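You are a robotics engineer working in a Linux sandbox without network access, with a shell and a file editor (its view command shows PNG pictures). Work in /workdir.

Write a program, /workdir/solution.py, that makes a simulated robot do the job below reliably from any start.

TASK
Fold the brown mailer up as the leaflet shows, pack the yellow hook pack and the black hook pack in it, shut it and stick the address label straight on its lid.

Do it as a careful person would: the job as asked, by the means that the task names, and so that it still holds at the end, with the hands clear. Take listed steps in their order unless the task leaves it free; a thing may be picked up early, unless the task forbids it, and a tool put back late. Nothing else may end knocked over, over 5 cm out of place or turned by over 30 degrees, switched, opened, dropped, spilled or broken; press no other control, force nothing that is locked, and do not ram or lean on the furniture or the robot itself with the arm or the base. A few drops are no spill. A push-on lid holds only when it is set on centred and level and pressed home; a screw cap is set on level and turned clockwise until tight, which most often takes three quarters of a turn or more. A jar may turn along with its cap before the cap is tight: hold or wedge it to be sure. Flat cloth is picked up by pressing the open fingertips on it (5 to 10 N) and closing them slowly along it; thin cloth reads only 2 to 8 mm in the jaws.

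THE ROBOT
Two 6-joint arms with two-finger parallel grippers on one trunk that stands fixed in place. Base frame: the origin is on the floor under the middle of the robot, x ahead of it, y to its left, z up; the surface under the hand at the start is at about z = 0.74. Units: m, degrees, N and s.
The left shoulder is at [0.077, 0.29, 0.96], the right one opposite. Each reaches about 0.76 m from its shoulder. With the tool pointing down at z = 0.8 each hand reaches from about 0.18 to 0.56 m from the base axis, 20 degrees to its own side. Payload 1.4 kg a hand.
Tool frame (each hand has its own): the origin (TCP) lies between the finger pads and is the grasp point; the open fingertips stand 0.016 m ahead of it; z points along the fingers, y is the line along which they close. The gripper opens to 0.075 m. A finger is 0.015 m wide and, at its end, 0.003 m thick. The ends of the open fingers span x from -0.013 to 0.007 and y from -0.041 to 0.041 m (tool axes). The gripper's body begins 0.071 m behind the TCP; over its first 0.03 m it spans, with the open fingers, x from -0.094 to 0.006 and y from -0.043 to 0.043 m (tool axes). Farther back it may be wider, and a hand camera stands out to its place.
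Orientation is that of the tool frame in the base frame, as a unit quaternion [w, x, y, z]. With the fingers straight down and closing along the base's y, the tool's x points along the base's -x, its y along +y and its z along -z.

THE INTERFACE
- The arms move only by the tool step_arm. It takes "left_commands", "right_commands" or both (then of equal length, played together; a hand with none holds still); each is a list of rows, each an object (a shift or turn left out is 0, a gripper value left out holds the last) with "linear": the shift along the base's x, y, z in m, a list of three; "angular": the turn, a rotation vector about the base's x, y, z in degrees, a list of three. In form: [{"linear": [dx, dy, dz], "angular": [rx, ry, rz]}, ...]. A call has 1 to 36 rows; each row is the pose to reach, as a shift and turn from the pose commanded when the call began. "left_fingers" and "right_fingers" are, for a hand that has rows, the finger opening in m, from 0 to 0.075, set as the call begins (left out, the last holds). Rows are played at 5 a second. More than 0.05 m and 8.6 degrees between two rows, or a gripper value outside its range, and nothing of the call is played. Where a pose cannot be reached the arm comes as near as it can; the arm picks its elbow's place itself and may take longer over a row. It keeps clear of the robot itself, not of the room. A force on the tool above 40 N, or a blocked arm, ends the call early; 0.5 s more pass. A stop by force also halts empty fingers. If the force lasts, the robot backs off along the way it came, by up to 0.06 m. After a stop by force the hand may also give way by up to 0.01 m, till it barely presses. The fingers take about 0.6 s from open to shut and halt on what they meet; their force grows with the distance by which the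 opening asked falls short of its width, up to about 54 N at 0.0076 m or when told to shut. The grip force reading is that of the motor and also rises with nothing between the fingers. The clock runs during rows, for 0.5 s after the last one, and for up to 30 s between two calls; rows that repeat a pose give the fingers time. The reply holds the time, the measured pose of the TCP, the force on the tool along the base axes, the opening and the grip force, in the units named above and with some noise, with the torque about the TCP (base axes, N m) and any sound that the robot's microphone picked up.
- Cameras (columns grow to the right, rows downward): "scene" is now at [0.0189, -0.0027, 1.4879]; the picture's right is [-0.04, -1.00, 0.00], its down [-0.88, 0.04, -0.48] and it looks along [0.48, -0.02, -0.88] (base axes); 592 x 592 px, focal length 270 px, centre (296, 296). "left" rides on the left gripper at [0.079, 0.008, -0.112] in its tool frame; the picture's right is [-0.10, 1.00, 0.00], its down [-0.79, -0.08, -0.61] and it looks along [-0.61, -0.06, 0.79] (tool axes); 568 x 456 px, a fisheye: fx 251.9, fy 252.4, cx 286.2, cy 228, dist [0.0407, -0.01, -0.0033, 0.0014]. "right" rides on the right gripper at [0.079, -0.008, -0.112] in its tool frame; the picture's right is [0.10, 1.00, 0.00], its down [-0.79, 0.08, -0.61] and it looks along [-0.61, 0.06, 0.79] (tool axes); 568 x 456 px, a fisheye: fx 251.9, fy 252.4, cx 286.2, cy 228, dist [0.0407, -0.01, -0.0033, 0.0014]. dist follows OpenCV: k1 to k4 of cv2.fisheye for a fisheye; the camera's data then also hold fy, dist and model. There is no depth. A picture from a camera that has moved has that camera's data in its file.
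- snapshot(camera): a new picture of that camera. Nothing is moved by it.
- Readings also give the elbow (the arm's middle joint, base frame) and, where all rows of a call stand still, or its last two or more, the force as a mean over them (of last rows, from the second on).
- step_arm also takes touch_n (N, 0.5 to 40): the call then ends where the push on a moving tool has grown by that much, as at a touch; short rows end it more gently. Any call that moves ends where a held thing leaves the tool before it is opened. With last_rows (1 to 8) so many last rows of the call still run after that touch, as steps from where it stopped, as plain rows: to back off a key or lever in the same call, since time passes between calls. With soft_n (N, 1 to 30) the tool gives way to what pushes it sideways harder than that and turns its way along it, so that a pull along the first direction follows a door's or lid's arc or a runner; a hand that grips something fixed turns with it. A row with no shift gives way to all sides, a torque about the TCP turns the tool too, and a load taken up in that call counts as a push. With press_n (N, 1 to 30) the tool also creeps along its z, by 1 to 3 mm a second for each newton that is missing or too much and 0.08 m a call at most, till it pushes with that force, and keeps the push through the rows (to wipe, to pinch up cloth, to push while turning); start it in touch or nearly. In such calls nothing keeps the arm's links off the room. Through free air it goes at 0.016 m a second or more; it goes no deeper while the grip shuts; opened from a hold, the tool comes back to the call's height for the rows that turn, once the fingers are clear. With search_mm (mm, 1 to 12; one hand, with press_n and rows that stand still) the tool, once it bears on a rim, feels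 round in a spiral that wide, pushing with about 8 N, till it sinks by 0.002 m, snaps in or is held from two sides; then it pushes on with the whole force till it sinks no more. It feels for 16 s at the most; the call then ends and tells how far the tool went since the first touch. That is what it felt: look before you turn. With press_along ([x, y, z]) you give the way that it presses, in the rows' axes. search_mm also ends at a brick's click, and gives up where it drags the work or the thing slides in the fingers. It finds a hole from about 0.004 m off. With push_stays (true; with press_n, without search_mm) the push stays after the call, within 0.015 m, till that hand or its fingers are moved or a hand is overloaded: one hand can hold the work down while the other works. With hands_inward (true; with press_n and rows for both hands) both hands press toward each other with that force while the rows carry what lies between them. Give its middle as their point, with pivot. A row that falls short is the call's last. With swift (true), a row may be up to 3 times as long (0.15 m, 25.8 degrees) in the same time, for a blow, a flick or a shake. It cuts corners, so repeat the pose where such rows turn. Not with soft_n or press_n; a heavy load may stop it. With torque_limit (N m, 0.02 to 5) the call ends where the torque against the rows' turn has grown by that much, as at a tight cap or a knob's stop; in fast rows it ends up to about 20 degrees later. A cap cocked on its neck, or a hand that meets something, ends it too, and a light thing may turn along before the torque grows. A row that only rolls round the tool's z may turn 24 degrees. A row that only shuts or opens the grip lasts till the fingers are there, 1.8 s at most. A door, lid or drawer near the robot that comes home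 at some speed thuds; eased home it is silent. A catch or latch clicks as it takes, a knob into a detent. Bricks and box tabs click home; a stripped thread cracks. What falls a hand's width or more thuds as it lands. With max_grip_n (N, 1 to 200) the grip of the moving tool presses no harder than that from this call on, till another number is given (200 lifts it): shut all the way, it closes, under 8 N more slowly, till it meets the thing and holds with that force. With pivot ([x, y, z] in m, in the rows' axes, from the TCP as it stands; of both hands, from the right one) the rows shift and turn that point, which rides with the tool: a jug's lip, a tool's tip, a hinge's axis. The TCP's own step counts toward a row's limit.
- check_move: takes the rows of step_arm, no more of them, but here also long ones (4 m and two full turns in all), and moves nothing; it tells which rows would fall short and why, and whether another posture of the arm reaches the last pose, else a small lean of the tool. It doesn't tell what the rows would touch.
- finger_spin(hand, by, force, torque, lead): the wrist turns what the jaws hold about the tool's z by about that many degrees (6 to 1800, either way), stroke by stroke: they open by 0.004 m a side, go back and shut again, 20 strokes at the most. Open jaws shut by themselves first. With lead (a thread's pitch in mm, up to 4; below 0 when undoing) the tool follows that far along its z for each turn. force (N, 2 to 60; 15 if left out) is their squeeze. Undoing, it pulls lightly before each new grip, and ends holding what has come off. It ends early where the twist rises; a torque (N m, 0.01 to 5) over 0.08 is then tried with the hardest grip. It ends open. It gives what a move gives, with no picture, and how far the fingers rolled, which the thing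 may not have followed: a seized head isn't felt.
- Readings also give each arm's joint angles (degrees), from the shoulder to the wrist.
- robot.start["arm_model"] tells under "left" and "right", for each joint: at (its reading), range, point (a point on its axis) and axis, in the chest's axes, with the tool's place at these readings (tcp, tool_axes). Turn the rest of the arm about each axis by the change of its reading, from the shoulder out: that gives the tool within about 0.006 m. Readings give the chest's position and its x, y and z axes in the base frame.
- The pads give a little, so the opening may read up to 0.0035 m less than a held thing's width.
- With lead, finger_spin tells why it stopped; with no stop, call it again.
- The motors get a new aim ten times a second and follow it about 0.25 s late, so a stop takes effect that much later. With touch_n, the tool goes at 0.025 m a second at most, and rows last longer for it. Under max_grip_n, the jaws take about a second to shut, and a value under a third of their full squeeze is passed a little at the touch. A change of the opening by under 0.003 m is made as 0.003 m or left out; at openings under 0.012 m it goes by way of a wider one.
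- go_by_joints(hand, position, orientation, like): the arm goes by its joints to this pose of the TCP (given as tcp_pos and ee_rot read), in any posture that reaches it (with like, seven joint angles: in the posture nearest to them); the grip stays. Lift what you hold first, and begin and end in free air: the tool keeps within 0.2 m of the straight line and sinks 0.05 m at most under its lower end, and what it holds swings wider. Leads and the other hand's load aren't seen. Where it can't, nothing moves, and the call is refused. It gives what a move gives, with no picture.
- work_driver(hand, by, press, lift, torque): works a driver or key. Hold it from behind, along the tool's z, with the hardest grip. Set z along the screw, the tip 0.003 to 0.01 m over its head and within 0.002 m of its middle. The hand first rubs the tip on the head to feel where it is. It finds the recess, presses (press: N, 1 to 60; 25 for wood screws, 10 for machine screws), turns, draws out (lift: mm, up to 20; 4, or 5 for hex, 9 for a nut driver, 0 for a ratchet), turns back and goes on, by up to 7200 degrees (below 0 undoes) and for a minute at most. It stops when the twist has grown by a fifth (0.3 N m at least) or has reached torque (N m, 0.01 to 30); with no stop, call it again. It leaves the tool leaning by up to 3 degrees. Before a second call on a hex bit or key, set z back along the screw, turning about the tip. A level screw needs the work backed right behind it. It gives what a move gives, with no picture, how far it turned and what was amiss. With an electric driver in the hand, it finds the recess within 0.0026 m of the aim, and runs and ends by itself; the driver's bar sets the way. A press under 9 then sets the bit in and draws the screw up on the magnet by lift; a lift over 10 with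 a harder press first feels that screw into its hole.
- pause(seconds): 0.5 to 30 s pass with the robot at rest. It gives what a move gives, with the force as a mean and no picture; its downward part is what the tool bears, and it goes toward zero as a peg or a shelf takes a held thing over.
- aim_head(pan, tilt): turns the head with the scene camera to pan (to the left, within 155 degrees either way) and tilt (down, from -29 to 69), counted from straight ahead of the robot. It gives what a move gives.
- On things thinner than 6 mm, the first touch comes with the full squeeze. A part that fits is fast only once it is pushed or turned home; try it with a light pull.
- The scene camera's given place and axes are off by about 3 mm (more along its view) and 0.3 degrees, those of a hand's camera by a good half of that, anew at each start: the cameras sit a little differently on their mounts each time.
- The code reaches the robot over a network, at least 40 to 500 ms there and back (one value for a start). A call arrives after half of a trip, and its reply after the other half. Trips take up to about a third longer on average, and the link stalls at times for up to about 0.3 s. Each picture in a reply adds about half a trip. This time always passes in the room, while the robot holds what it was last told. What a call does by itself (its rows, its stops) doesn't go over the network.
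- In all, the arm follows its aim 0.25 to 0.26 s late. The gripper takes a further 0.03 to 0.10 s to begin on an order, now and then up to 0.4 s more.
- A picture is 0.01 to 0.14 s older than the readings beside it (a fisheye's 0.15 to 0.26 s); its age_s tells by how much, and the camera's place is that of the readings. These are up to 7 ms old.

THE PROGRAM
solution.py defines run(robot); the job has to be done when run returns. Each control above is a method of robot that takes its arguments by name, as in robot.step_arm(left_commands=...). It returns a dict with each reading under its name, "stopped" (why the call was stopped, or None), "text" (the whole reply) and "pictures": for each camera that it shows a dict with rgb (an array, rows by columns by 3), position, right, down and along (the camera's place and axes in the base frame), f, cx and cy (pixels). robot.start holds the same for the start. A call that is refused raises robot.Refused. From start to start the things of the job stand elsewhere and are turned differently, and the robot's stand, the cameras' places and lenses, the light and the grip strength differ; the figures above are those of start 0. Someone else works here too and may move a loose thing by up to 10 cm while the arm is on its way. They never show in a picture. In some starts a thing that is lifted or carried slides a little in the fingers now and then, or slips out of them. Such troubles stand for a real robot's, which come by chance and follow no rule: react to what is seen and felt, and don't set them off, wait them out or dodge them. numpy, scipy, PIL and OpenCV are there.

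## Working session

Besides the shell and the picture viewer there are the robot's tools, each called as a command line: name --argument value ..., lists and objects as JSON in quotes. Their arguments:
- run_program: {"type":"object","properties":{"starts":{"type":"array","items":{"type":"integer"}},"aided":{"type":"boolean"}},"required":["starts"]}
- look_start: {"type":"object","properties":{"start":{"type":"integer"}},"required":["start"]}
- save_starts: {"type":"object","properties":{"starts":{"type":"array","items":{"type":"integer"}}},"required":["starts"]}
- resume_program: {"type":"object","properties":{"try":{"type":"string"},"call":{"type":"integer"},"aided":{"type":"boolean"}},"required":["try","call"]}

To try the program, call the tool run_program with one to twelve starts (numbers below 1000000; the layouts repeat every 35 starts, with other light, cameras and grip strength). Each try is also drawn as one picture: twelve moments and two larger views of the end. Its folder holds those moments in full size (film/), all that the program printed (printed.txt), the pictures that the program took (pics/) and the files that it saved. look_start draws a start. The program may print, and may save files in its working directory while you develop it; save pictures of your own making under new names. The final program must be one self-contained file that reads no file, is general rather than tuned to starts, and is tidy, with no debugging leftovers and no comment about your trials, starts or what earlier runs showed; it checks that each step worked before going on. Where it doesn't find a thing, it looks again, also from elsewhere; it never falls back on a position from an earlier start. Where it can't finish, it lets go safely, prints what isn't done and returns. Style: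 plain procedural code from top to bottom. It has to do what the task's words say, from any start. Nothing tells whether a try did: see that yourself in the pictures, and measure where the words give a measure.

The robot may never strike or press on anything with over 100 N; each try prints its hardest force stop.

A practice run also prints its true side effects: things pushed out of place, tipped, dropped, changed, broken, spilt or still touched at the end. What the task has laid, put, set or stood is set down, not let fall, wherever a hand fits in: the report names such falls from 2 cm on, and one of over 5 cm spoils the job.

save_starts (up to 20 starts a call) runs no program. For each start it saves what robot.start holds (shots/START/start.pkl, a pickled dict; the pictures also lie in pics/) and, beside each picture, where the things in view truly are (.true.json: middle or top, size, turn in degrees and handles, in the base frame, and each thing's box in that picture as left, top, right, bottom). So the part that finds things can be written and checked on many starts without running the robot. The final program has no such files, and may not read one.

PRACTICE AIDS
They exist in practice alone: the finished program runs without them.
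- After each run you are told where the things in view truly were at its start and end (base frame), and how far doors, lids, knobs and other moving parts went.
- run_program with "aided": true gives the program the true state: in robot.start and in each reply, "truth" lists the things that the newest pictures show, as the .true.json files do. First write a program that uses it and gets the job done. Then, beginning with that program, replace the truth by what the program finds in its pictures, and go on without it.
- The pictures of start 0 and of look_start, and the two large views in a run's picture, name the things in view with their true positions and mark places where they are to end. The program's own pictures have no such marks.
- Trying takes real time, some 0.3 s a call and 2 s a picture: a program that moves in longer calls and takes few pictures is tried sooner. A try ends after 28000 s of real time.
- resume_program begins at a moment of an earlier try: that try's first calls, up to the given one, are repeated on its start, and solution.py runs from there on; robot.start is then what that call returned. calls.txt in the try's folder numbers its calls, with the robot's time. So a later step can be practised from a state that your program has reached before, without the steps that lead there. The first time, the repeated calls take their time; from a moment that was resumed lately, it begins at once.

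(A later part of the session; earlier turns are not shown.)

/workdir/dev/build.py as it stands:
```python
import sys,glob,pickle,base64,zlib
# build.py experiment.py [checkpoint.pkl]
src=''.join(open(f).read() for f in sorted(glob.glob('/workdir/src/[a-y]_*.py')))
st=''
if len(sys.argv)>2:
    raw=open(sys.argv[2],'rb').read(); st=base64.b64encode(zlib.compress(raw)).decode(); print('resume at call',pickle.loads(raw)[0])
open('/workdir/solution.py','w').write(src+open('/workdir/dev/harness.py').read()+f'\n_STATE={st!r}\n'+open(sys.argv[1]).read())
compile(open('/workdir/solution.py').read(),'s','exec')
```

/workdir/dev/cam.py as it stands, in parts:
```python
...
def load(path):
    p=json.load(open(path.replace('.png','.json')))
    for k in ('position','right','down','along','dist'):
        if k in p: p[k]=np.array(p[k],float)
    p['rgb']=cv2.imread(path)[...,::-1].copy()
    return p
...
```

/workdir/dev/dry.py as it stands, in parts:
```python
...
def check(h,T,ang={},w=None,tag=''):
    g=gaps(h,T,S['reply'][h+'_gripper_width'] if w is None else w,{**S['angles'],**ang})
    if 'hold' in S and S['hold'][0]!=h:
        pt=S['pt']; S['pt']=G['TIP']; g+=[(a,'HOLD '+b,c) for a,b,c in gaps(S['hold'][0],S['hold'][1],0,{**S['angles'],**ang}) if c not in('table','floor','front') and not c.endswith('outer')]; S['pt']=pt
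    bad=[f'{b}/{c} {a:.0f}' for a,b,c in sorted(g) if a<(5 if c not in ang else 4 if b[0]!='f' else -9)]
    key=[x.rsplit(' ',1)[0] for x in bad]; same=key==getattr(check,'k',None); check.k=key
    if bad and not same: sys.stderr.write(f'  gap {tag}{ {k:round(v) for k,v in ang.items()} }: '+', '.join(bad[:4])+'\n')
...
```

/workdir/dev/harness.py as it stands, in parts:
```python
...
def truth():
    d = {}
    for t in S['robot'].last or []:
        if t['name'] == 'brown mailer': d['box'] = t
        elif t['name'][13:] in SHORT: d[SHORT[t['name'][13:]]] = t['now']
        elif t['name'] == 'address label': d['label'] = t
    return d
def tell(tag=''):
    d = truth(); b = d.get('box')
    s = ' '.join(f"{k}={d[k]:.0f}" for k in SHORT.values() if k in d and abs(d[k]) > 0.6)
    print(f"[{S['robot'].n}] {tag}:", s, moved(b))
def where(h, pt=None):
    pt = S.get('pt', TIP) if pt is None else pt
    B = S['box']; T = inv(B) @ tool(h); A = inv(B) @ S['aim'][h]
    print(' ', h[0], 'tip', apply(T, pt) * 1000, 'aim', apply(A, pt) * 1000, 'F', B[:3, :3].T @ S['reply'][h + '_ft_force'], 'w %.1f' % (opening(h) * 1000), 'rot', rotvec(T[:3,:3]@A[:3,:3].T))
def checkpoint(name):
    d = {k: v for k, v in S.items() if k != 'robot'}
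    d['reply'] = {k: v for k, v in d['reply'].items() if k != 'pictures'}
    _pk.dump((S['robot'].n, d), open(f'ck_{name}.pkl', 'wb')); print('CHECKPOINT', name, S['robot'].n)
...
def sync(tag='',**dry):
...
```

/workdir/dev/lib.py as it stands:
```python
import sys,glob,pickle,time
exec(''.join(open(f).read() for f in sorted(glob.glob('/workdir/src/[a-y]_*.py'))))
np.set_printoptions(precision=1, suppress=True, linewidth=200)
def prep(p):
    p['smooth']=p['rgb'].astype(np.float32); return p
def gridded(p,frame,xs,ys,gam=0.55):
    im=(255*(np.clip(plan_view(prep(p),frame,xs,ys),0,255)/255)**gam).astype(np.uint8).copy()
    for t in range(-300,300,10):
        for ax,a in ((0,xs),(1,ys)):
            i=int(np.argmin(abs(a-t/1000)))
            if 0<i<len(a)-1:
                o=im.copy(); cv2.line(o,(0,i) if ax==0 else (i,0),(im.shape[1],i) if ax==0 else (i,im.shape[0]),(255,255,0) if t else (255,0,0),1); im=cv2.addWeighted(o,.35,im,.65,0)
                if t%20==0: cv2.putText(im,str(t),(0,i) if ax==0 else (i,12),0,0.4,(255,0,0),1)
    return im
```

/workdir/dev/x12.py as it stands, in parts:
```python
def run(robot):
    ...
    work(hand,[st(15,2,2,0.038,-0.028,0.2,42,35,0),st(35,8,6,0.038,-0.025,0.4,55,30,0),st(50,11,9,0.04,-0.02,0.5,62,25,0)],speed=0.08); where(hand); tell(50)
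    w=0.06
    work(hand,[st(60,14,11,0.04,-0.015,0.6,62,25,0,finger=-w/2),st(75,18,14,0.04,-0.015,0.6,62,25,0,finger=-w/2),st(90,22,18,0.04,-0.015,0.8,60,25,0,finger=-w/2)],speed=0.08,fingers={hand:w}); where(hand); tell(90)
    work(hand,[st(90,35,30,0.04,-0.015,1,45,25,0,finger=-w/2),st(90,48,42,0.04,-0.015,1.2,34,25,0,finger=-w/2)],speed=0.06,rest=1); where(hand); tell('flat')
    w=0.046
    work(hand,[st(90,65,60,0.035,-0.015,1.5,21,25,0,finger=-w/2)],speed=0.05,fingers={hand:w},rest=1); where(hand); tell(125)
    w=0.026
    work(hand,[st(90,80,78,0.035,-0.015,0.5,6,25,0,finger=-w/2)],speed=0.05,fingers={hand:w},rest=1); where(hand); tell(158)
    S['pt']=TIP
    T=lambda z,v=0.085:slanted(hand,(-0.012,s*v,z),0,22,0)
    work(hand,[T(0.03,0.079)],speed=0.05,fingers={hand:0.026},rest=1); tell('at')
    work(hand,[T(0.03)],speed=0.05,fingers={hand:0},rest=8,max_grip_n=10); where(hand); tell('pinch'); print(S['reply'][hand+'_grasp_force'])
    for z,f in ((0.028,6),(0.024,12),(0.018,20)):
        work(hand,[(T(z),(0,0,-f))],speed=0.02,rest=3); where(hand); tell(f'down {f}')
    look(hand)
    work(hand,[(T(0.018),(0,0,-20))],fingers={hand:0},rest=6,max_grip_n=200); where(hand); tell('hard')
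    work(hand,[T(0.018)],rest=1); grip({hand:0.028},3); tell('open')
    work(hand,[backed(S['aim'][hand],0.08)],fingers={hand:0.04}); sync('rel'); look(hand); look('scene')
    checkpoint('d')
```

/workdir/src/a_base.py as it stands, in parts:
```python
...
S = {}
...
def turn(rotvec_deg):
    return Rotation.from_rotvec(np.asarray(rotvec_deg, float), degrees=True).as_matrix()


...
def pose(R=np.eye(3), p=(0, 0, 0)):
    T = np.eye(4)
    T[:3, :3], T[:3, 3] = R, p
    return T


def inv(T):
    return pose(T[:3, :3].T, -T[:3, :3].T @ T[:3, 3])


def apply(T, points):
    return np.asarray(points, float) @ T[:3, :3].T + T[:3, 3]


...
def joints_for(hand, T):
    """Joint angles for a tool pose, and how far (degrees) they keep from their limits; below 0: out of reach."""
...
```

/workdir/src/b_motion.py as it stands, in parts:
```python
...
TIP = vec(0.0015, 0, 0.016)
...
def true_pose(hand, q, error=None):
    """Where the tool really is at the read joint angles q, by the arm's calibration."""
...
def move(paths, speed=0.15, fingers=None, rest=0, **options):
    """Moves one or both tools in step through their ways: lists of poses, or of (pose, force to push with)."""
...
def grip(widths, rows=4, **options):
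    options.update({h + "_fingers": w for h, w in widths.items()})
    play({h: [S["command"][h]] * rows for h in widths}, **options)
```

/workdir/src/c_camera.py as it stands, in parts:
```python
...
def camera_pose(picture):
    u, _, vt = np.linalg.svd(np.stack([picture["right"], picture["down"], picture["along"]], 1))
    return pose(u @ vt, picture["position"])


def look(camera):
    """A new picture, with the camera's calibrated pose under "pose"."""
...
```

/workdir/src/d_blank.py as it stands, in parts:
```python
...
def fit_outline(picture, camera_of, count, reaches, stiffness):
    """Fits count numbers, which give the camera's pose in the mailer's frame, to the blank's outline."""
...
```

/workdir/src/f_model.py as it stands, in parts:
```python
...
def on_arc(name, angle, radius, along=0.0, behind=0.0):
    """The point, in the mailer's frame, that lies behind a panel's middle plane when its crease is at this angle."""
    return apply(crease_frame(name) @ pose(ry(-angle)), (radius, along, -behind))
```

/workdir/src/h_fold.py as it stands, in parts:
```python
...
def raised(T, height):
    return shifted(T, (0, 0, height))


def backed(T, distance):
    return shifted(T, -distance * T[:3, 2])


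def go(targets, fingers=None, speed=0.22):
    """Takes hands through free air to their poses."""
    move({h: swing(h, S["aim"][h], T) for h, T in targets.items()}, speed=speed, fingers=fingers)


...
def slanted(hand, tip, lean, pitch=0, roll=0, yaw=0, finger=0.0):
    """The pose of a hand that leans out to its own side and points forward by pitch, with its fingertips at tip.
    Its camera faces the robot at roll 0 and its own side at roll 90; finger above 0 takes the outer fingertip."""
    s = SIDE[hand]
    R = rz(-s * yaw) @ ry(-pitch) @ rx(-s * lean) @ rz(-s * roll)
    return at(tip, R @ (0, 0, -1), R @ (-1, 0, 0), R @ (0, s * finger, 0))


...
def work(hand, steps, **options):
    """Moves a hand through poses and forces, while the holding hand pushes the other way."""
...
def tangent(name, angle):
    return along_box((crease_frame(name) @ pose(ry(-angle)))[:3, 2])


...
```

resume_program --try "045_start0" --call 116 --aided true

```text
start 0: the program ran to its end; ended at 281 s after 21 calls; force stops 0; side effects: sample box is still touched; sample box front is still touched; sample box left inner is still touched; picture: runs/049_start0/film.png
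truly, at the start (base frame, m): brown mailer middle [0.391, 0.018, 0.741], turned -100.0 degrees; hook pack middle [0.32, 0.259, 0.749], turned -74.0 degrees; brown mailer inside top [0.395, 0.017, 0.743], turned -100.0 degrees; hook pack middle [0.467, 0.33, 0.749], turned 12.0 degrees; address label middle [0.5, -0.372, 0.815], turned -109.0 degrees; brown mailer right front ear middle [0.287, -0.075, 0.741], turned to -0.0 degrees (shut 90.0, open 0.0); brown mailer right outer wall middle [0.37, -0.099, 0.741], turned to -0.0 degrees (shut 90.0, open 0.0); brown mailer right wall top middle [0.364, -0.133, 0.741], turned to 0.0 degrees (shut 90.0, open 0.0); brown mailer right inner wall middle [0.358, -0.165, 0.741], turned to 0.0 degrees (shut 90.0, open 0.0); brown mailer front wall middle [0.306, 0.033, 0.741], turned to 0.0 degrees (shut 90.0, open 0.0); brown mailer right back ear middle [0.456, -0.106, 0.741], turned to 0.0 degrees (shut 90.0, open 0.0); brown mailer left front ear middle [0.327, 0.141, 0.741], turned to -0.0 degrees (shut 90.0, open 0.0); brown mailer back wall middle [0.477, 0.002, 0.741], turned to -0.0 degrees (shut 90.0, open 0.0); brown mailer left outer wall middle [0.413, 0.135, 0.741], turned to -0.0 degrees (shut 90.0, open 0.0); brown mailer left wall top middle [0.419, 0.168, 0.741], turned to 0.0 degrees (shut 90.0, open 0.0); brown mailer left inner wall middle [0.425, 0.201, 0.741], turned to 0.0 degrees (shut 90.0, open 0.0)
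truly, at the end (base frame, m): brown mailer middle [0.378, -0.005, 0.741], turned -85.0 degrees; hook pack middle [0.321, 0.256, 0.749], turned -74.0 degrees; brown mailer inside top [0.382, -0.004, 0.743], turned -85.0 degrees; hook pack middle [0.467, 0.33, 0.749], turned 12.0 degrees; address label middle [0.5, -0.372, 0.815], turned -109.0 degrees; brown mailer left front ear middle [0.338, 0.077, 0.772], turned to 89.5 degrees (shut 90.0, open 0.0); brown mailer left outer wall middle [0.371, 0.083, 0.772], turned to 89.7 degrees (shut 90.0, open 0.0); brown mailer left inner wall middle [0.371, 0.077, 0.774], turned to 101.0 degrees (shut 90.0, open 0.0); brown mailer right front ear middle [0.339, -0.117, 0.771], turned to 21.1 degrees (shut 90.0, open 0.0); brown mailer left wall top middle [0.371, 0.08, 0.803], turned to 79.3 degrees (shut 90.0, open 0.0); brown mailer front wall middle [0.321, -0.01, 0.772], turned to 87.2 degrees (shut 90.0, open 0.0); brown mailer left back ear middle [0.406, 0.083, 0.773], turned to 89.5 degrees (shut 90.0, open 0.0); brown mailer right outer wall middle [0.389, -0.123, 0.742], turned to 0.5 degrees (shut 90.0, open 0.0); brown mailer right wall top middle [0.392, -0.157, 0.742], turned to 1.1 degrees (shut 90.0, open 0.0); brown mailer right back ear middle [0.448, -0.109, 0.77], turned to -1.1 degrees (shut 90.0, open 0.0); brown mailer back wall middle [0.438, 0.0, 0.772], turned to 83.3 degrees (shut 90.0, open 0.0)
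truly, parts that move: brown mailer right front ear turns from 90 (shut) to 0 (open) degrees: -0 at the start, -0 to 21.1 on the way, 21.1 at the end; brown mailer right outer wall turns from 90 (shut) to 0 (open) degrees: -0 at the start, -0 to 2.6 on the way, 0.5 at the end; brown mailer right wall top turns from 90 (shut) to 0 (open) degrees: 0 at the start, 0 to 4.7 on the way, 1.1 at the end; brown mailer right inner wall turns from 90 (shut) to 0 (open) degrees: 0 at the start, 0 to 1.2 on the way, 1.2 at the end; brown mailer front wall turns from 90 (shut) to 0 (open) degrees: 0 at the start, 0 to 87.7 on the way, 87.2 at the end; brown mailer right back ear turns from 90 (shut) to 0 (open) degrees: 0 at the start, -1.1 to 0 on the way, -1.1 at the end; brown mailer left front ear turns from 90 (shut) to 0 (open) degrees: -0 at the start, -0 to 90.1 on the way, 89.5 at the end; brown mailer back wall turns from 90 (shut) to 0 (open) degrees: -0 at the start, -0 to 83.5 on the way, 83.3 at the end
]
[121] 50: F=88 lfe=84 rfe=21 lbe=84 rbe=-1 lo=48 lt=9 li=8 rt=1 lw=12 
  l tip [-16.7  65.5  99.1] aim [-15.   63.  102.1] F [-0.9  5.   2.4] w 60.0 rot [0.2 0.8 0.3]
[122] 90: F=88 lfe=90 rfe=21 lbe=90 rbe=-1 lo=90 lt=17 li=13 rt=1 lw=12 
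  l tip [-15.6  45.   72.3] aim [-15.   43.1  71.2] F [0.4 2.1 1.2] w 60.0 rot [-0.2  0.3  0.4]
[123] flat: F=88 B=82 lfe=90 rfe=21 lbe=90 lo=90 lt=63 li=21 rt=1 lw=12 
  l tip [-13.4  49.3  51.2] aim [-15.   51.1  48.7] F [-0.6  1.   4.2] w 46.1 rot [-0.9  0.3 -0.1]
[124] 125: F=88 B=82 lfe=90 rfe=21 lbe=90 lo=90 lt=71 li=49 rt=1 lw=12 
  l tip [-9.9 61.3 37.9] aim [-15.   64.7  32.8] F [-1.   2.9  3.4] w 26.4 rot [-0.9 -1.4  0.3]
[125] 158: F=88 B=83 lfe=90 rfe=21 lbe=90 lo=90 lt=76 li=73 rt=1 lw=12 
[126] at: F=88 B=83 lfe=90 rfe=21 lbe=90 lo=90 lt=80 li=73 rt=1 lw=12 
  l tip [-7.  80.9 32.3] aim [-12.  85.  30.] F [ 0.1 -1.4  0.8] w 16.8 rot [-1. -1. -0.]
[127] pinch: F=88 B=84 lfe=90 rfe=21 lbe=89 lo=90 lt=82 li=84 rt=1 lw=12 
7.6
  l tip [-6.3 77.2 32.4] aim [-12.  85.  28.] F [ 0.3 -1.5 10.6] w 16.8 rot [-1.9 -1.   0. ]
[128] down 6: F=87 B=84 lfe=89 rfe=21 lbe=89 lo=89 lt=82 li=84 rt=1 lw=12 
  l tip [-6.9 74.2 29.7] aim [-12.  85.  24.] F [-0.8 -1.5 16. ] w 17.1 rot [-2.6 -0.9 -0. ]
[129] down 12: F=87 B=84 lfe=89 rfe=21 lbe=89 lo=89 lt=82 li=85 rt=1 lw=12 
  ! 130 left hand out of reach, approached as far as the arm can: row 1 (row 1: the arm would meet the robot's body; short by 0.008 m and 2.0 degrees)
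  l tip [-13.8  80.   22.5] aim [-13.8  80.   22.5] F [-0.1 -1.  15.8] w 17.4 rot [0. 0. 0.]
[130] down 20: F=87 B=84 lfe=89 rfe=21 lbe=89 lo=89 lt=82 li=85 rt=1 lw=12 
  ! 132 left hand out of reach, approached as far as the arm can: row 1 (row 1: the arm would meet the robot's body; short by 0.024 m and 4.0 degrees)
  l tip [-13.7  83.3  21. ] aim [-13.7  83.3  21. ] F [ 0.7 -1.4 17.7] w 8.7 rot [0. 0. 0.]
[132] hard: F=87 B=83 lfe=90 rfe=21 lbe=90 lo=90 lt=76 li=104 rt=1 lw=12 | box [0.38, -0.007, 0.741] 4.0 t0
  ! 133 left hand out of reach, approached as far as the arm can: row 1 (row 1: the arm would meet the robot's body; short by 0.009 m and 2.0 degrees)
[134] open: F=87 B=83 lfe=90 rfe=21 lbe=90 rbe=-1 lo=90 lt=79 li=101 rt=1 | box [0.378, -0.005, 0.741] 5.0 t0
  ! 135 left hand out of reach, approached as far as the arm can: row 1 (row 1: the arm would meet the robot's body; short by 0.032 m and 0.0 degrees)
[135] rel: F=87 B=83 lfe=90 rfe=21 lbe=90 rbe=-1 lo=90 lt=79 li=101 rt=1 
CHECKPOINT d 137
```

```bash
cd /workdir && python3 dev/show.py 049 all -3:
```

```text
3
```

View /workdir/dev/m.png

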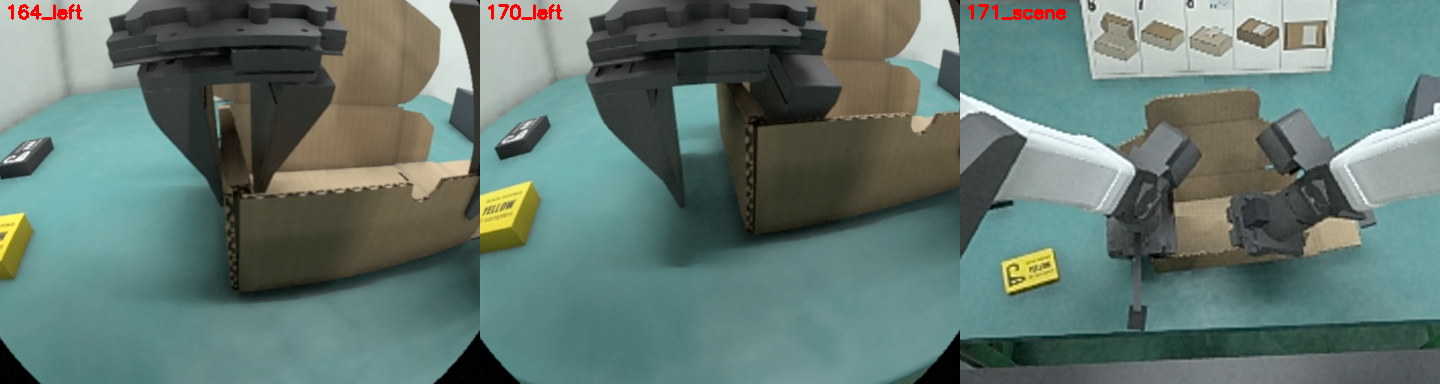

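```bash
cd /workdir && python3 - <<'EOF'
x=open('dev/x12.py').read()
i=x.index("    S['pt']=TIP\n    T=")
x=x[:i]+'''    S['pt']=TIP
    T=lambda z,v=0.085:slanted(hand,(-0.018,s*v,z),0,22,0)
    work(hand,[T(0.022,0.079)],speed=0.05,fingers={hand:0.026},rest=1); tell('at')
    work(hand,[T(0.022)],speed=0.05,fingers={hand:0},rest=5); where(hand); tell('pinch')
    move({hand:(T(0.022),(0,0,-4)),holder:G}); S.pop('hold'); S['hold']=hand,T(0.022),4
    grip({holder:0.03},2); move({holder:backed(G,0.06)}); tell('released'); checkpoint('d')
    S['angles'].update({'left outer':90,'left top':80,'left inner':100})
    Q=lambda a,b=0.0:slanted(holder,on_arc('back',a,0.05,-s*0.07,0.008+b),48,-5,0)
    check(holder,Q(83),w=0); check(holder,Q(91),{'back':91},w=0)
    go({holder:backed(Q(80,0.008),0.11)},{holder:0}); work(holder,[Q(80,0.008)]); where(holder); tell('behind')
    for f in (2,5,9):
        work(holder,[(Q(91),f*tangent('back',90))],speed=0.04,rest=2); where(holder); tell(f'push {f}'); 
        if not globals().get('DRY') and truth().get('B',0)>89: break
    look(hand)
    S['hold']=None; S.pop('hold')
    move({hand:S['aim'][hand],holder:(Q(91),2*tangent('back',90))})
    move({hand:[(T(0.022),(0,0,-2))]},fingers={hand:0},max_grip_n=8,rest=5); tell('loose')
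    move({hand:[(T(0.018),(0,0,-8))]},rest=3); where(hand,TIP); tell('down')
    move({hand:[T(0.02)]},max_grip_n=200,fingers={hand:0.03},rest=3); tell('open')
    move({hand:backed(S['aim'][hand],0.08),holder:[Q(82,0.006),backed(Q(82,0.006),0.1)]}); sync('rel'); look(hand); look('scene')
    checkpoint('e')
'''
open('dev/x12.py','w').write(x)
EOF
python3 dev/build.py dev/x12.py runs/045_start0/ck_c.pkl && python3 dev/dry.py
```

```text
resume at call 116
dry ok  gap {}: HOLD f-/left inner -1, HOLD f+/left top -1, HOLD f-/left top -1, HOLD f+/left front ear -1
  gap {'back': 91}: HOLD f-/left inner -1, HOLD f+/left top -1, HOLD f-/left top -1, HOLD f+/left front ear -1
```

resume_program --try "045_start0" --call 116 --aided true

```text
start 0: the program ran to its end; ended at 294 s after 26 calls; force stops 0; side effects: sample box front is still touched; sample box left side is still touched; sample box left inner is still touched; picture: runs/050_start0/film.png
truly, at the start (base frame, m): brown mailer middle [0.391, 0.018, 0.741], turned -100.0 degrees; hook pack middle [0.32, 0.259, 0.749], turned -74.0 degrees; brown mailer inside top [0.395, 0.017, 0.743], turned -100.0 degrees; hook pack middle [0.467, 0.33, 0.749], turned 12.0 degrees; address label middle [0.5, -0.372, 0.815], turned -109.0 degrees; brown mailer right front ear middle [0.287, -0.075, 0.741], turned to -0.0 degrees (shut 90.0, open 0.0); brown mailer right outer wall middle [0.37, -0.099, 0.741], turned to -0.0 degrees (shut 90.0, open 0.0); brown mailer right wall top middle [0.364, -0.133, 0.741], turned to 0.0 degrees (shut 90.0, open 0.0); brown mailer right inner wall middle [0.358, -0.165, 0.741], turned to 0.0 degrees (shut 90.0, open 0.0); brown mailer front wall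 middle [0.306, 0.033, 0.741], turned to 0.0 degrees (shut 90.0, open 0.0); brown mailer right back ear middle [0.456, -0.106, 0.741], turned to 0.0 degrees (shut 90.0, open 0.0); brown mailer left front ear middle [0.327, 0.141, 0.741], turned to -0.0 degrees (shut 90.0, open 0.0); brown mailer back wall middle [0.477, 0.002, 0.741], turned to -0.0 degrees (shut 90.0, open 0.0); brown mailer left outer wall middle [0.413, 0.135, 0.741], turned to -0.0 degrees (shut 90.0, open 0.0); brown mailer left wall top middle [0.419, 0.168, 0.741], turned to 0.0 degrees (shut 90.0, open 0.0); brown mailer left inner wall middle [0.425, 0.201, 0.741], turned to 0.0 degrees (shut 90.0, open 0.0)
truly, at the end (base frame, m): brown mailer middle [0.322, 0.005, 0.795], turned -97.0 degrees; hook pack middle [0.321, 0.258, 0.749], turned -74.0 degrees; brown mailer inside top [0.326, 0.005, 0.795], turned -97.0 degrees; hook pack middle [0.467, 0.33, 0.749], turned 12.0 degrees; address label middle [0.5, -0.372, 0.815], turned -109.0 degrees; brown mailer left front ear middle [0.311, 0.083, 0.854], turned to 89.2 degrees (shut 90.0, open 0.0); brown mailer left inner wall middle [0.345, 0.067, 0.841], turned to 94.0 degrees (shut 90.0, open 0.0); brown mailer left outer wall middle [0.344, 0.086, 0.838], turned to 88.7 degrees (shut 90.0, open 0.0); brown mailer left wall top middle [0.356, 0.077, 0.866], turned to 61.4 degrees (shut 90.0, open 0.0); brown mailer right lid wing middle [0.425, -0.118, 0.85], turned to 0.4 degrees (shut 90.0, open 0.0); brown mailer left back ear middle [0.378, 0.081, 0.825], turned to 89.2 degrees (shut 90.0, open 0.0); brown mailer front wall middle [0.277, 0.001, 0.847], turned to 80.0 degrees (shut 90.0, open 0.0); brown mailer back wall middle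 [0.39, -0.003, 0.797], turned to 80.1 degrees (shut 90.0, open 0.0); brown mailer tuck flap middle [0.479, -0.038, 0.934], turned to 1.3 degrees (shut 90.0, open 0.0); brown mailer left lid wing middle [0.444, 0.076, 0.887], turned to 11.4 degrees (shut 90.0, open 0.0); brown mailer lid middle [0.436, -0.021, 0.867], turned to 0.6 degrees (shut 90.0, open 0.0)
truly, parts that move: brown mailer right front ear turns from 90 (shut) to 0 (open) degrees: -0 at the start, -0 to 21.1 on the way, 21.1 at the end; brown mailer right outer wall turns from 90 (shut) to 0 (open) degrees: -0 at the start, -0 to 2.6 on the way, 0.4 at the end; brown mailer right wall top turns from 90 (shut) to 0 (open) degrees: 0 at the start, 0 to 4.7 on the way, 1.2 at the end; brown mailer right inner wall turns from 90 (shut) to 0 (open) degrees: 0 at the start, 0 to 1.2 on the way, 1.2 at the end; brown mailer front wall turns from 90 (shut) to 0 (open) degrees: 0 at the start, 0 to 87.5 on the way, 80 at the end; brown mailer right back ear turns from 90 (shut) to 0 (open) degrees: 0 at the start, -1.1 to 0.9 on the way, 0.9 at the end; brown mailer left front ear turns from 90 (shut) to 0 (open) degrees: -0 at the start, -0 to 90.1 on the way, 89.2 at the end; brown mailer back wall turns from 90 (shut) to 0 (open) degrees: -0 at the start, -0 to 91.3 on the way, 80.1 at the end
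ri=1 | box [0.379, -0.006, 0.76] 4.0 t8
[120] down: F=88 B=82 lfe=84 rfe=21 lbe=84 rbe=-1 lo=10 lt=9 li=8 ro=1 rt=1 | box [0.38, -0.008, 0.741] 4.0 t0
  l tip [-20.7 149.9  87.1] aim [-20.  148.2  90.5] F [-2.9  0.6  0.1] w 0.0 rot [0.3 0.5 0.3]
[121] 50: F=88 lfe=84 rfe=21 lbe=84 rbe=-1 lo=47 lt=9 li=8 ro=1 rt=1 lw=12 | box [0.381, -0.008, 0.741] 4.0 t0
  l tip [-16.5  65.4  98.9] aim [-15.   63.  102.1] F [-2.6  3.9  4. ] w 60.0 rot [0.2 0.8 0.6]
[122] 90: F=88 lfe=90 rfe=21 lbe=90 rbe=-1 lo=90 lt=17 li=13 ro=1 rt=1 lw=12 
  l tip [-15.3  45.2  72.7] aim [-15.   43.1  71.2] F [0.7 2.4 0.5] w 60.0 rot [0.  0.3 0.4]
[123] flat: F=88 B=82 lfe=90 rfe=21 lbe=90 lo=90 lt=63 li=21 ro=1 rt=1 lw=12 
  l tip [-13.8  49.   51.3] aim [-15.   51.1  48.7] F [-0.7  0.4  2.7] w 46.1 rot [-1.   0.   0.1]
[124] 125: F=88 B=82 lfe=90 rfe=21 lbe=90 lo=90 lt=71 li=49 ro=1 rt=1 lw=12 
  l tip [-10.   61.   38.1] aim [-15.   64.7  32.8] F [-1.2  3.3  4.2] w 26.4 rot [-1.  -1.3  0.2]
[125] 158: F=88 B=83 lfe=90 rfe=21 lbe=90 lo=90 lt=78 li=72 ro=1 rt=1 lw=12 
[126] at: F=88 B=83 lfe=90 rfe=21 lbe=90 lo=90 lt=81 li=75 ro=1 rt=1 lw=12 
  l tip [-9.4 82.  27.8] aim [-18.  85.  22.] F [ 2.7 -2.6  2.5] w 8.4 rot [-0.4 -1.5  0.2]
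[127] pinch: F=87 B=83 lfe=90 rfe=21 lbe=90 lo=90 lt=70 li=110 ro=1 rt=1 lw=12 | box [0.381, -0.008, 0.742] 4.0 t0
[130] released: F=87 B=83 lfe=90 rfe=21 lbe=90 lo=90 lt=71 li=109 ro=1 rt=1 lw=12 | box [0.38, -0.008, 0.742] 4.0 t0
CHECKPOINT d 130
  r tip [ 77.8 -69.6  47.6] aim [ 80.9 -70.   48. ] F [ 0.7 -0.4  1.3] w 0.0 rot [-0.  -0.  -0.2]
[132] behind: F=86 B=83 Lid=1 lfe=90 lbe=90 rbe=-1 lo=90 lt=71 li=109 ro=1 
  r tip [ 62.6 -71.7  46.5] aim [ 63.6 -70.   51.6] F [ 4.4  0.2 -2.4] w 0.0 rot [-0.4 -0.  -0.1]
[133] push 2: F=86 B=84 Lid=1 lfe=90 lbe=90 rbe=1 lo=90 lt=71 li=109 ro=1 | box [0.378, -0.008, 0.743] 3.0 t1
  r tip [ 54.3 -72.5  48.5] aim [ 63.6 -70.   51.6] F [ 4.5 -0.9 -1.1] w 0.0 rot [-0.7  2.   0.1]
[134] push 5: F=84 B=91 Lid=1 lfe=90 lbe=90 rbe=1 lo=90 lt=71 li=109 | box [0.374, -0.008, 0.742] 1.0 t0
[137] loose: F=82 B=91 Lid=1 lfe=90 lbe=90 rbe=1 lo=90 lt=70 li=110 
  l tip [-11.5  79.3  24.4] aim [-18.  85.  18.] F [-0.4  0.5 12.5] w 9.3 rot [-0.9 -1.5 -1.3]
[138] down: F=82 B=91 Lid=1 lfe=90 lbe=90 rbe=1 lo=90 lt=71 li=109 
[139] open: F=80 B=85 lfe=89 lbe=89 rbe=1 lo=89 lt=63 li=96 | box [0.368, 0.008, 0.745] 0.0 t1
[140] rel: F=80 B=80 T=1 lfe=89 lbe=89 lo=89 lt=61 li=94 lw=11 | box [0.322, 0.005, 0.795] -7.0 t26
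CHECKPOINT e 142
```

```bash
cd /workdir && ls runs/008_start0/pics | tr '\n' ' '; ls runs/005_start0/pics | tr '\n' ' '; python3 - <<'EOF'
import cv2,numpy as np,glob
def crop(f,x0,y0,x1,y1,k,flip=True):
    im=cv2.imread(f); im=im[::-1,::-1] if flip else im
    return cv2.resize(im[y0:y1,x0:x1],None,fx=k,fy=k,interpolation=cv2.INTER_CUBIC)
a=crop(glob.glob('runs/043_start0/pics/148_right.png')[0],120,200,400,440,2.5)
b=crop('runs/047_start0/pics/157_left.png',220,160,500,400,2.5)
cv2.imwrite('dev/m.png',(255*(np.hstack([a,b])/255.)**0.7).astype(np.uint8))
EOF
```

```text
000_left.json 000_left.png 000_right.json 000_right.png 000_scene.json 000_scene.png 002_scene.json 002_scene.png 004_left.json 004_left.png 007_left.json 007_left.png 009_left.json 009_left.png 012_left.json 012_left.png 014_left.json 014_left.png 017_left.json 017_left.png 019_left.json 019_left.png 022_left.json 022_left.png 026_right.json 026_right.png 028_right.json 028_right.png 031_right.json 031_right.png 033_right.json 033_right.png 036_right.json 036_right.png 038_right.json 038_right.png 041_right.json 041_right.png 045_left.json 045_left.png 046_right.json 046_right.png 055_left.json 055_left.png 057_left.json 057_left.png 060_left.json 060_left.png 062_left.json 062_left.png 064_left.json 064_left.png 067_left.json 067_left.png 068_right.json 068_right.png 070_left.json 070_left.png 072_right.json 072_right.png 000_left.json 000_left.png 000_right.json 000_right.png 000_scene.json 000_scene.png 004_left.json 004_left.png 006_left.json 006_left.png 010_right.json 010_right.png 013_right.json 013_right.png 015_right.json 015_right.png 019_left.json 019_left.png 021_left.json 021_left.png 024_left.json 024_left.png 026_left.json 026_left.png 029_left.json 029_left.png 031_left.json 031_left.png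 034_left.json 034_left.png 036_left.json 036_left.png 040_right.json 040_right.png 043_right.json 043_right.png 046_right.json 046_right.png 
```

View /workdir/dev/m.png

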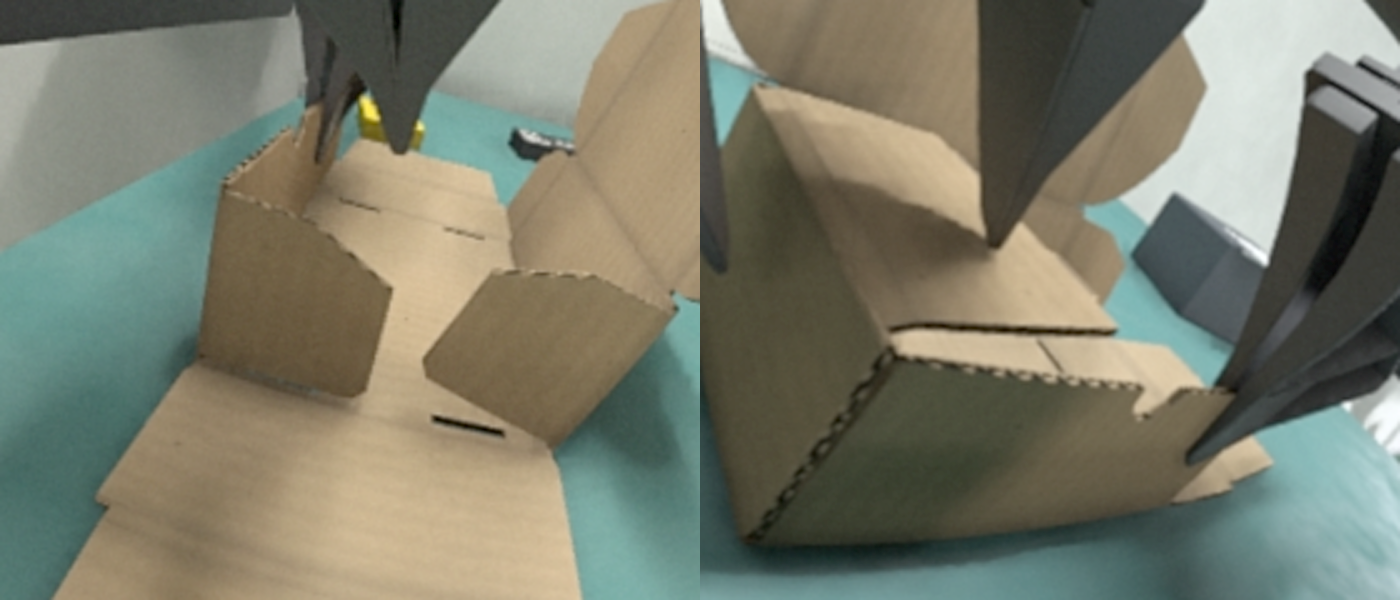

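```bash
cd /workdir && cat > /tmp/r.py <<'EOF'
exec(open('/workdir/dev/lib.py').read())
import json
n,d=pickle.load(open('runs/008_start0/ck_cal.pkl','rb')); S.update(d); box=S['box']; res=[]
for f in sorted(glob.glob('runs/008_start0/pics/0[0-4]*t.png')):
    p=json.load(open(f[:-4]+'.json')); p=p.get('camera_data',p)
    if len(res)==0 and f.endswith('000_left.png'): print(p)
    p['rgb']=cv2.imread(f)[...,::-1].copy(); p['smooth']=cv2.GaussianBlur(p['rgb'].astype(np.float32),(0,0),0.7)
    h='left' if 'left' in f else 'right'
    try:
        q=joints_for(h,camera_pose(p)@inv(S['mount'][h]))[0]
    except Exception as e: print(f,e); continue
    cam=true_pose(h,q)@S['mount'][h]; guess=inv(box)@cam
    co=lambda x:pose(turn(x[:3])@guess[:3,:3],guess[:3,3]+x[3:]/1000)
    x,hits=fit_outline(p,co,6,(12,6,4,3),0); p['pose']=co(x)
    for s in(1,-1):
        c=apply(inv(p['pose']),(0,s*.216,0)); 
        if hits>70 and c[2]>0.6*np.linalg.norm(c): res.append((np.linalg.norm(c),f,s,p))
res.sort(key=lambda r:r[0]); ims=[]
for dd,f,s,p in res[:3]:
    print(dd,f,s); ims.append(gridded(p,pose(p=(0,0,0.003)),s*np.arange(0.23,0.19,-0.0002)[::1]*0+np.arange(-0.06,0.06,0.0006)[:200] if 0 else np.arange(-0.06,0.06,0.0002),s*np.arange(0.19,0.235,0.0002)))
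    ims.append(gridded(p,pose(p=(0,0,0.003)),np.arange(-0.06,0.06,0.0002),s*np.arange(0.065,0.1,0.0002)))
cv2.imwrite('dev/m.png',np.hstack(ims)[...,::-1])
EOF
python3 /tmp/r.py
```

```text
{'position': [0.2253, 0.1438, 1.1136], 'right': [0.1008, 0.9948, -0.0125], 'down': [0.7802, -0.0712, 0.6215], 'along': [0.6173, -0.0724, -0.7833], 'f': 251.9, 'cx': 286.2, 'cy': 228.0, 'fy': 252.4, 'dist': [0.0407, -0.01, -0.0033, 0.0014], 'model': 'fisheye', 'age_s': 0.223}
0.21972976191656787 runs/008_start0/pics/038_right.png -1
0.23224331054006744 runs/008_start0/pics/041_right.png -1
0.2563235048279795 runs/008_start0/pics/022_left.png 1
```

View /workdir/dev/m.png

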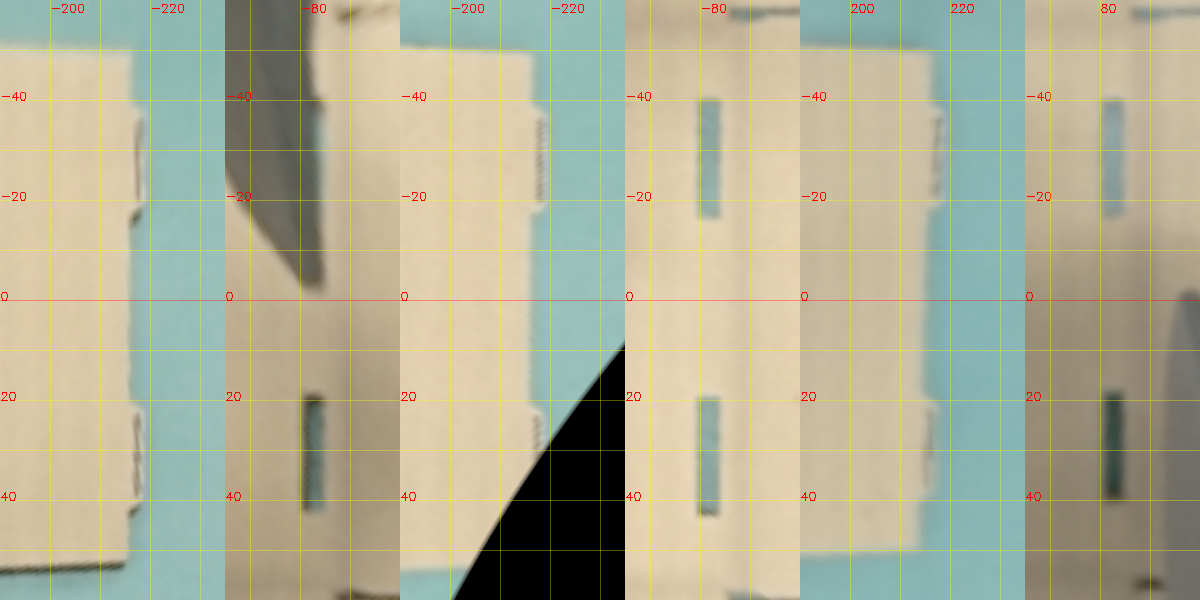

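```bash
cd /workdir && python3 - <<'EOF'
x=open('dev/x12.py').read()
i=x.index("    w=0.046")
x=x[:i]+'''    w=0.046
    work(hand,[st(90,65,60,0.035,0.0,1.5,21,35,0,finger=-w/2)],speed=0.05,fingers={hand:w},rest=1); where(hand); tell(125)
    w=0.028
    work(hand,[st(90,76,76,0.038,0.015,0.5,6,46,0,finger=-w/2)],speed=0.05,fingers={hand:w},rest=1); where(hand); tell(158)
    S['pt']=TIP
    T=lambda z,v=0.085:slanted(hand,(0.026,s*v,z),0,52,0)
    work(hand,[T(0.021,0.078)],speed=0.05,rest=1); where(hand); tell('at'); look(hand)
    work(hand,[T(0.021)],speed=0.05,fingers={hand:0},rest=6,max_grip_n=30); where(hand); tell('pinch')
    work(hand,[T(0.021)],fingers={hand:0},rest=4,max_grip_n=6); where(hand); tell('light')
    for z,f in ((0.014,5),(0.010,10),(0.008,14)):
        work(hand,[(T(z),(0,0,-f))],speed=0.02,rest=2); where(hand); tell(f'down {f}')
    look(hand)
    work(hand,[S['aim'][hand]],fingers={hand:0.035},rest=3,max_grip_n=200); tell('open')
    work(hand,[backed(S['aim'][hand],0.03),raised(backed(S['aim'][hand],0.03),0.06)]); sync('rel'); look(hand); look('scene')
    checkpoint('d')
'''
open('dev/x12.py','w').write(x)
EOF
python3 dev/build.py dev/x12.py runs/045_start0/ck_c.pkl && python3 dev/dry.py
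```

```text
resume at call 116
dry ok
```

resume_program --try "045_start0" --call 116 --aided true

```text
start 0: the program ran to its end; ended at 284 s after 21 calls; force stops 0; side effects: sample box front is still touched; picture: runs/051_start0/film.png
truly, at the start (base frame, m): brown mailer middle [0.391, 0.018, 0.741], turned -100.0 degrees; hook pack middle [0.32, 0.259, 0.749], turned -74.0 degrees; brown mailer inside top [0.395, 0.017, 0.743], turned -100.0 degrees; hook pack middle [0.467, 0.33, 0.749], turned 12.0 degrees; address label middle [0.5, -0.372, 0.815], turned -109.0 degrees; brown mailer right front ear middle [0.287, -0.075, 0.741], turned to -0.0 degrees (shut 90.0, open 0.0); brown mailer right outer wall middle [0.37, -0.099, 0.741], turned to -0.0 degrees (shut 90.0, open 0.0); brown mailer right wall top middle [0.364, -0.133, 0.741], turned to 0.0 degrees (shut 90.0, open 0.0); brown mailer right inner wall middle [0.358, -0.165, 0.741], turned to 0.0 degrees (shut 90.0, open 0.0); brown mailer front wall middle [0.306, 0.033, 0.741], turned to 0.0 degrees (shut 90.0, open 0.0); brown mailer right back ear middle [0.456, -0.106, 0.741], turned to 0.0 degrees (shut 90.0, open 0.0); brown mailer left front ear middle [0.327, 0.141, 0.741], turned to -0.0 degrees (shut 90.0, open 0.0); brown mailer back wall middle [0.477, 0.002, 0.741], turned to -0.0 degrees (shut 90.0, open 0.0); brown mailer left outer wall middle [0.413, 0.135, 0.741], turned to -0.0 degrees (shut 90.0, open 0.0); brown mailer left wall top middle [0.419, 0.168, 0.741], turned to 0.0 degrees (shut 90.0, open 0.0); brown mailer left inner wall middle [0.425, 0.201, 0.741], turned to 0.0 degrees (shut 90.0, open 0.0)
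truly, at the end (base frame, m): brown mailer middle [0.381, -0.007, 0.743], turned -85.0 degrees; hook pack middle [0.321, 0.256, 0.749], turned -74.0 degrees; brown mailer inside top [0.385, -0.006, 0.744], turned -85.0 degrees; hook pack middle [0.467, 0.33, 0.749], turned 12.0 degrees; address label middle [0.5, -0.372, 0.815], turned -109.0 degrees; brown mailer left wall top middle [0.372, 0.078, 0.804], turned to 89.6 degrees (shut 90.0, open 0.0); brown mailer right front ear middle [0.34, -0.119, 0.771], turned to 21.1 degrees (shut 90.0, open 0.0); brown mailer front wall middle [0.323, -0.011, 0.772], turned to 88.0 degrees (shut 90.0, open 0.0); brown mailer left front ear middle [0.341, 0.075, 0.772], turned to 89.5 degrees (shut 90.0, open 0.0); brown mailer left inner wall middle [0.373, 0.074, 0.774], turned to 89.8 degrees (shut 90.0, open 0.0); brown mailer left outer wall middle [0.373, 0.081, 0.774], turned to 89.5 degrees (shut 90.0, open 0.0); brown mailer left lid wing middle [0.425, 0.096, 0.861], turned to 11.7 degrees (shut 90.0, open 0.0); brown mailer left back ear middle [0.406, 0.081, 0.774], turned to 89.5 degrees (shut 90.0, open 0.0); brown mailer right outer wall middle [0.39, -0.125, 0.743], turned to 0.6 degrees (shut 90.0, open 0.0); brown mailer lid middle [0.438, -0.002, 0.86], turned to 0.7 degrees (shut 90.0, open 0.0); brown mailer right wall top middle [0.393, -0.159, 0.744], turned to 1.2 degrees (shut 90.0, open 0.0)
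truly, parts that move: brown mailer right front ear turns from 90 (shut) to 0 (open) degrees: -0 at the start, -0 to 21.1 on the way, 21.1 at the end; brown mailer right outer wall turns from 90 (shut) to 0 (open) degrees: -0 at the start, -0 to 2.6 on the way, 0.6 at the end; brown mailer right wall top turns from 90 (shut) to 0 (open) degrees: 0 at the start, 0 to 4.7 on the way, 1.2 at the end; brown mailer right inner wall turns from 90 (shut) to 0 (open) degrees: 0 at the start, 0 to 1.2 on the way, 1.2 at the end; brown mailer front wall turns from 90 (shut) to 0 (open) degrees: 0 at the start, 0 to 88 on the way, 88 at the end; brown mailer right back ear turns from 90 (shut) to 0 (open) degrees: 0 at the start, -1.1 to 0 on the way, -1.1 at the end; brown mailer left front ear turns from 90 (shut) to 0 (open) degrees: -0 at the start, -0 to 90.1 on the way, 89.5 at the end; brown mailer back wall turns from 90 (shut) to 0 (open) degrees: -0 at the start, -0 to 87.9 on the way, 87.9 at the end
lt=9 li=8 rt=1 | box [0.38, -0.008, 0.741] 4.0 t0
  l tip [-20.7 150.1  86.6] aim [-20.  148.2  90.5] F [-0.7  0.5 -0.8] w 0.0 rot [0.4 0.6 0.5]
[121] 50: F=88 lfe=84 rfe=21 lbe=84 rbe=-1 lo=47 lt=9 li=8 rt=1 lw=12 
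  l tip [-16.1  65.7  99.6] aim [-15.   63.  102.1] F [-1.3  5.   2.1] w 60.0 rot [0.3 0.6 0.5]
[122] 90: F=88 lfe=90 rfe=21 lbe=90 rbe=-1 lo=90 lt=16 li=12 rt=1 lw=12 
  l tip [-15.1  44.7  72.8] aim [-15.   43.1  71.2] F [0.3 2.4 1.5] w 60.0 rot [-0.2  0.3  0.4]
[123] flat: F=88 B=82 lfe=90 rfe=21 lbe=90 lo=90 lt=63 li=20 rt=1 lw=12 
  l tip [-0.4 49.1 49.4] aim [ 0.  51.1 48.7] F [-0.  -0.6  3.9] w 46.1 rot [-0.9  0.4 -0.1]
[124] 125: F=88 B=82 lfe=90 rfe=21 lbe=90 lo=90 lt=71 li=53 rt=1 lw=12 
  l tip [11.4 62.  30. ] aim [15.  60.2 32.6] F [-1.7  2.6  2.8] w 28.4 rot [ 0.1  0.8 -0.2]
[125] 158: F=88 B=83 lfe=90 rfe=21 lbe=90 lo=90 lt=77 li=79 rt=1 lw=12 
  l tip [24.7 76.6 22.8] aim [26. 78. 21.] F [-3.5  2.7  7.7] w 28.4 rot [-0.2  0.2 -0.2]
[126] at: F=88 B=83 lfe=90 rfe=21 lbe=90 lo=90 lt=81 li=78 rt=1 lw=12 | box [0.381, -0.008, 0.741] 4.0 t0
  l tip [25.8 84.4 24.3] aim [26. 85. 21.] F [-2.1  3.2  5.4] w 9.0 rot [-0.1  0.1 -0.5]
[128] pinch: F=87 B=84 lfe=90 rfe=21 lbe=90 lo=90 lt=72 li=109 rt=1 lw=12 | box [0.381, -0.009, 0.742] 3.0 t0
  l tip [25.7 84.3 24.4] aim [26. 85. 21.] F [-1.9  0.2  4.6] w 9.3 rot [-0.2  0.1 -0.4]
[129] light: F=87 B=84 lfe=90 rfe=21 lbe=90 lo=90 lt=72 li=108 rt=1 lw=12 
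  ! 130 heard: click, click
  l tip [26.8 80.6 23.8] aim [26. 85. 14.] F [-7.1  3.1 17.7] w 9.3 rot [-0.9 -0.5 -0.3]
[130] down 5: F=87 B=87 lfe=90 rfe=21 lbe=90 lo=90 lt=82 li=98 rt=1 lw=12 | box [0.381, -0.009, 0.741] 3.0 t0
  ! 131 stopped in row 4 (left hand): the arm was blocked; the commanded pose is now the measured one
  l tip [27.7 82.6 24. ] aim [27.7 82.6 24. ] F [-0.6  2.   4.9] w 9.3 rot [0. 0. 0.]
[131] down 10: F=88 B=88 lfe=90 rfe=21 lbe=90 lo=90 lt=90 li=91 rt=1 lw=12 | box [0.384, -0.009, 0.742] 3.0 t1
  ! 132 stopped in row 6 (left hand): the arm was blocked; the commanded pose is now the measured one
  l tip [29.5 80.6 23.7] aim [29.5 80.6 23.7] F [-0.7  2.3  6.5] w 9.3 rot [0. 0. 0.]
[132] down 14: F=88 B=88 lfe=90 rfe=21 lbe=90 lo=90 lt=90 li=90 rt=1 lw=12 | box [0.386, -0.01, 0.743] 3.0 t1
[134] open: F=88 B=88 lfe=90 rfe=21 lbe=90 lo=90 lt=90 li=90 rt=1 lw=12 | box [0.385, -0.009, 0.743] 3.0 t1
[135] rel: F=88 Lid=1 lfe=90 rfe=21 lbe=90 lo=90 lt=90 li=90 rt=1 lw=12 | box [0.381, -0.007, 0.743] 5.0 t1
CHECKPOINT d 137
```

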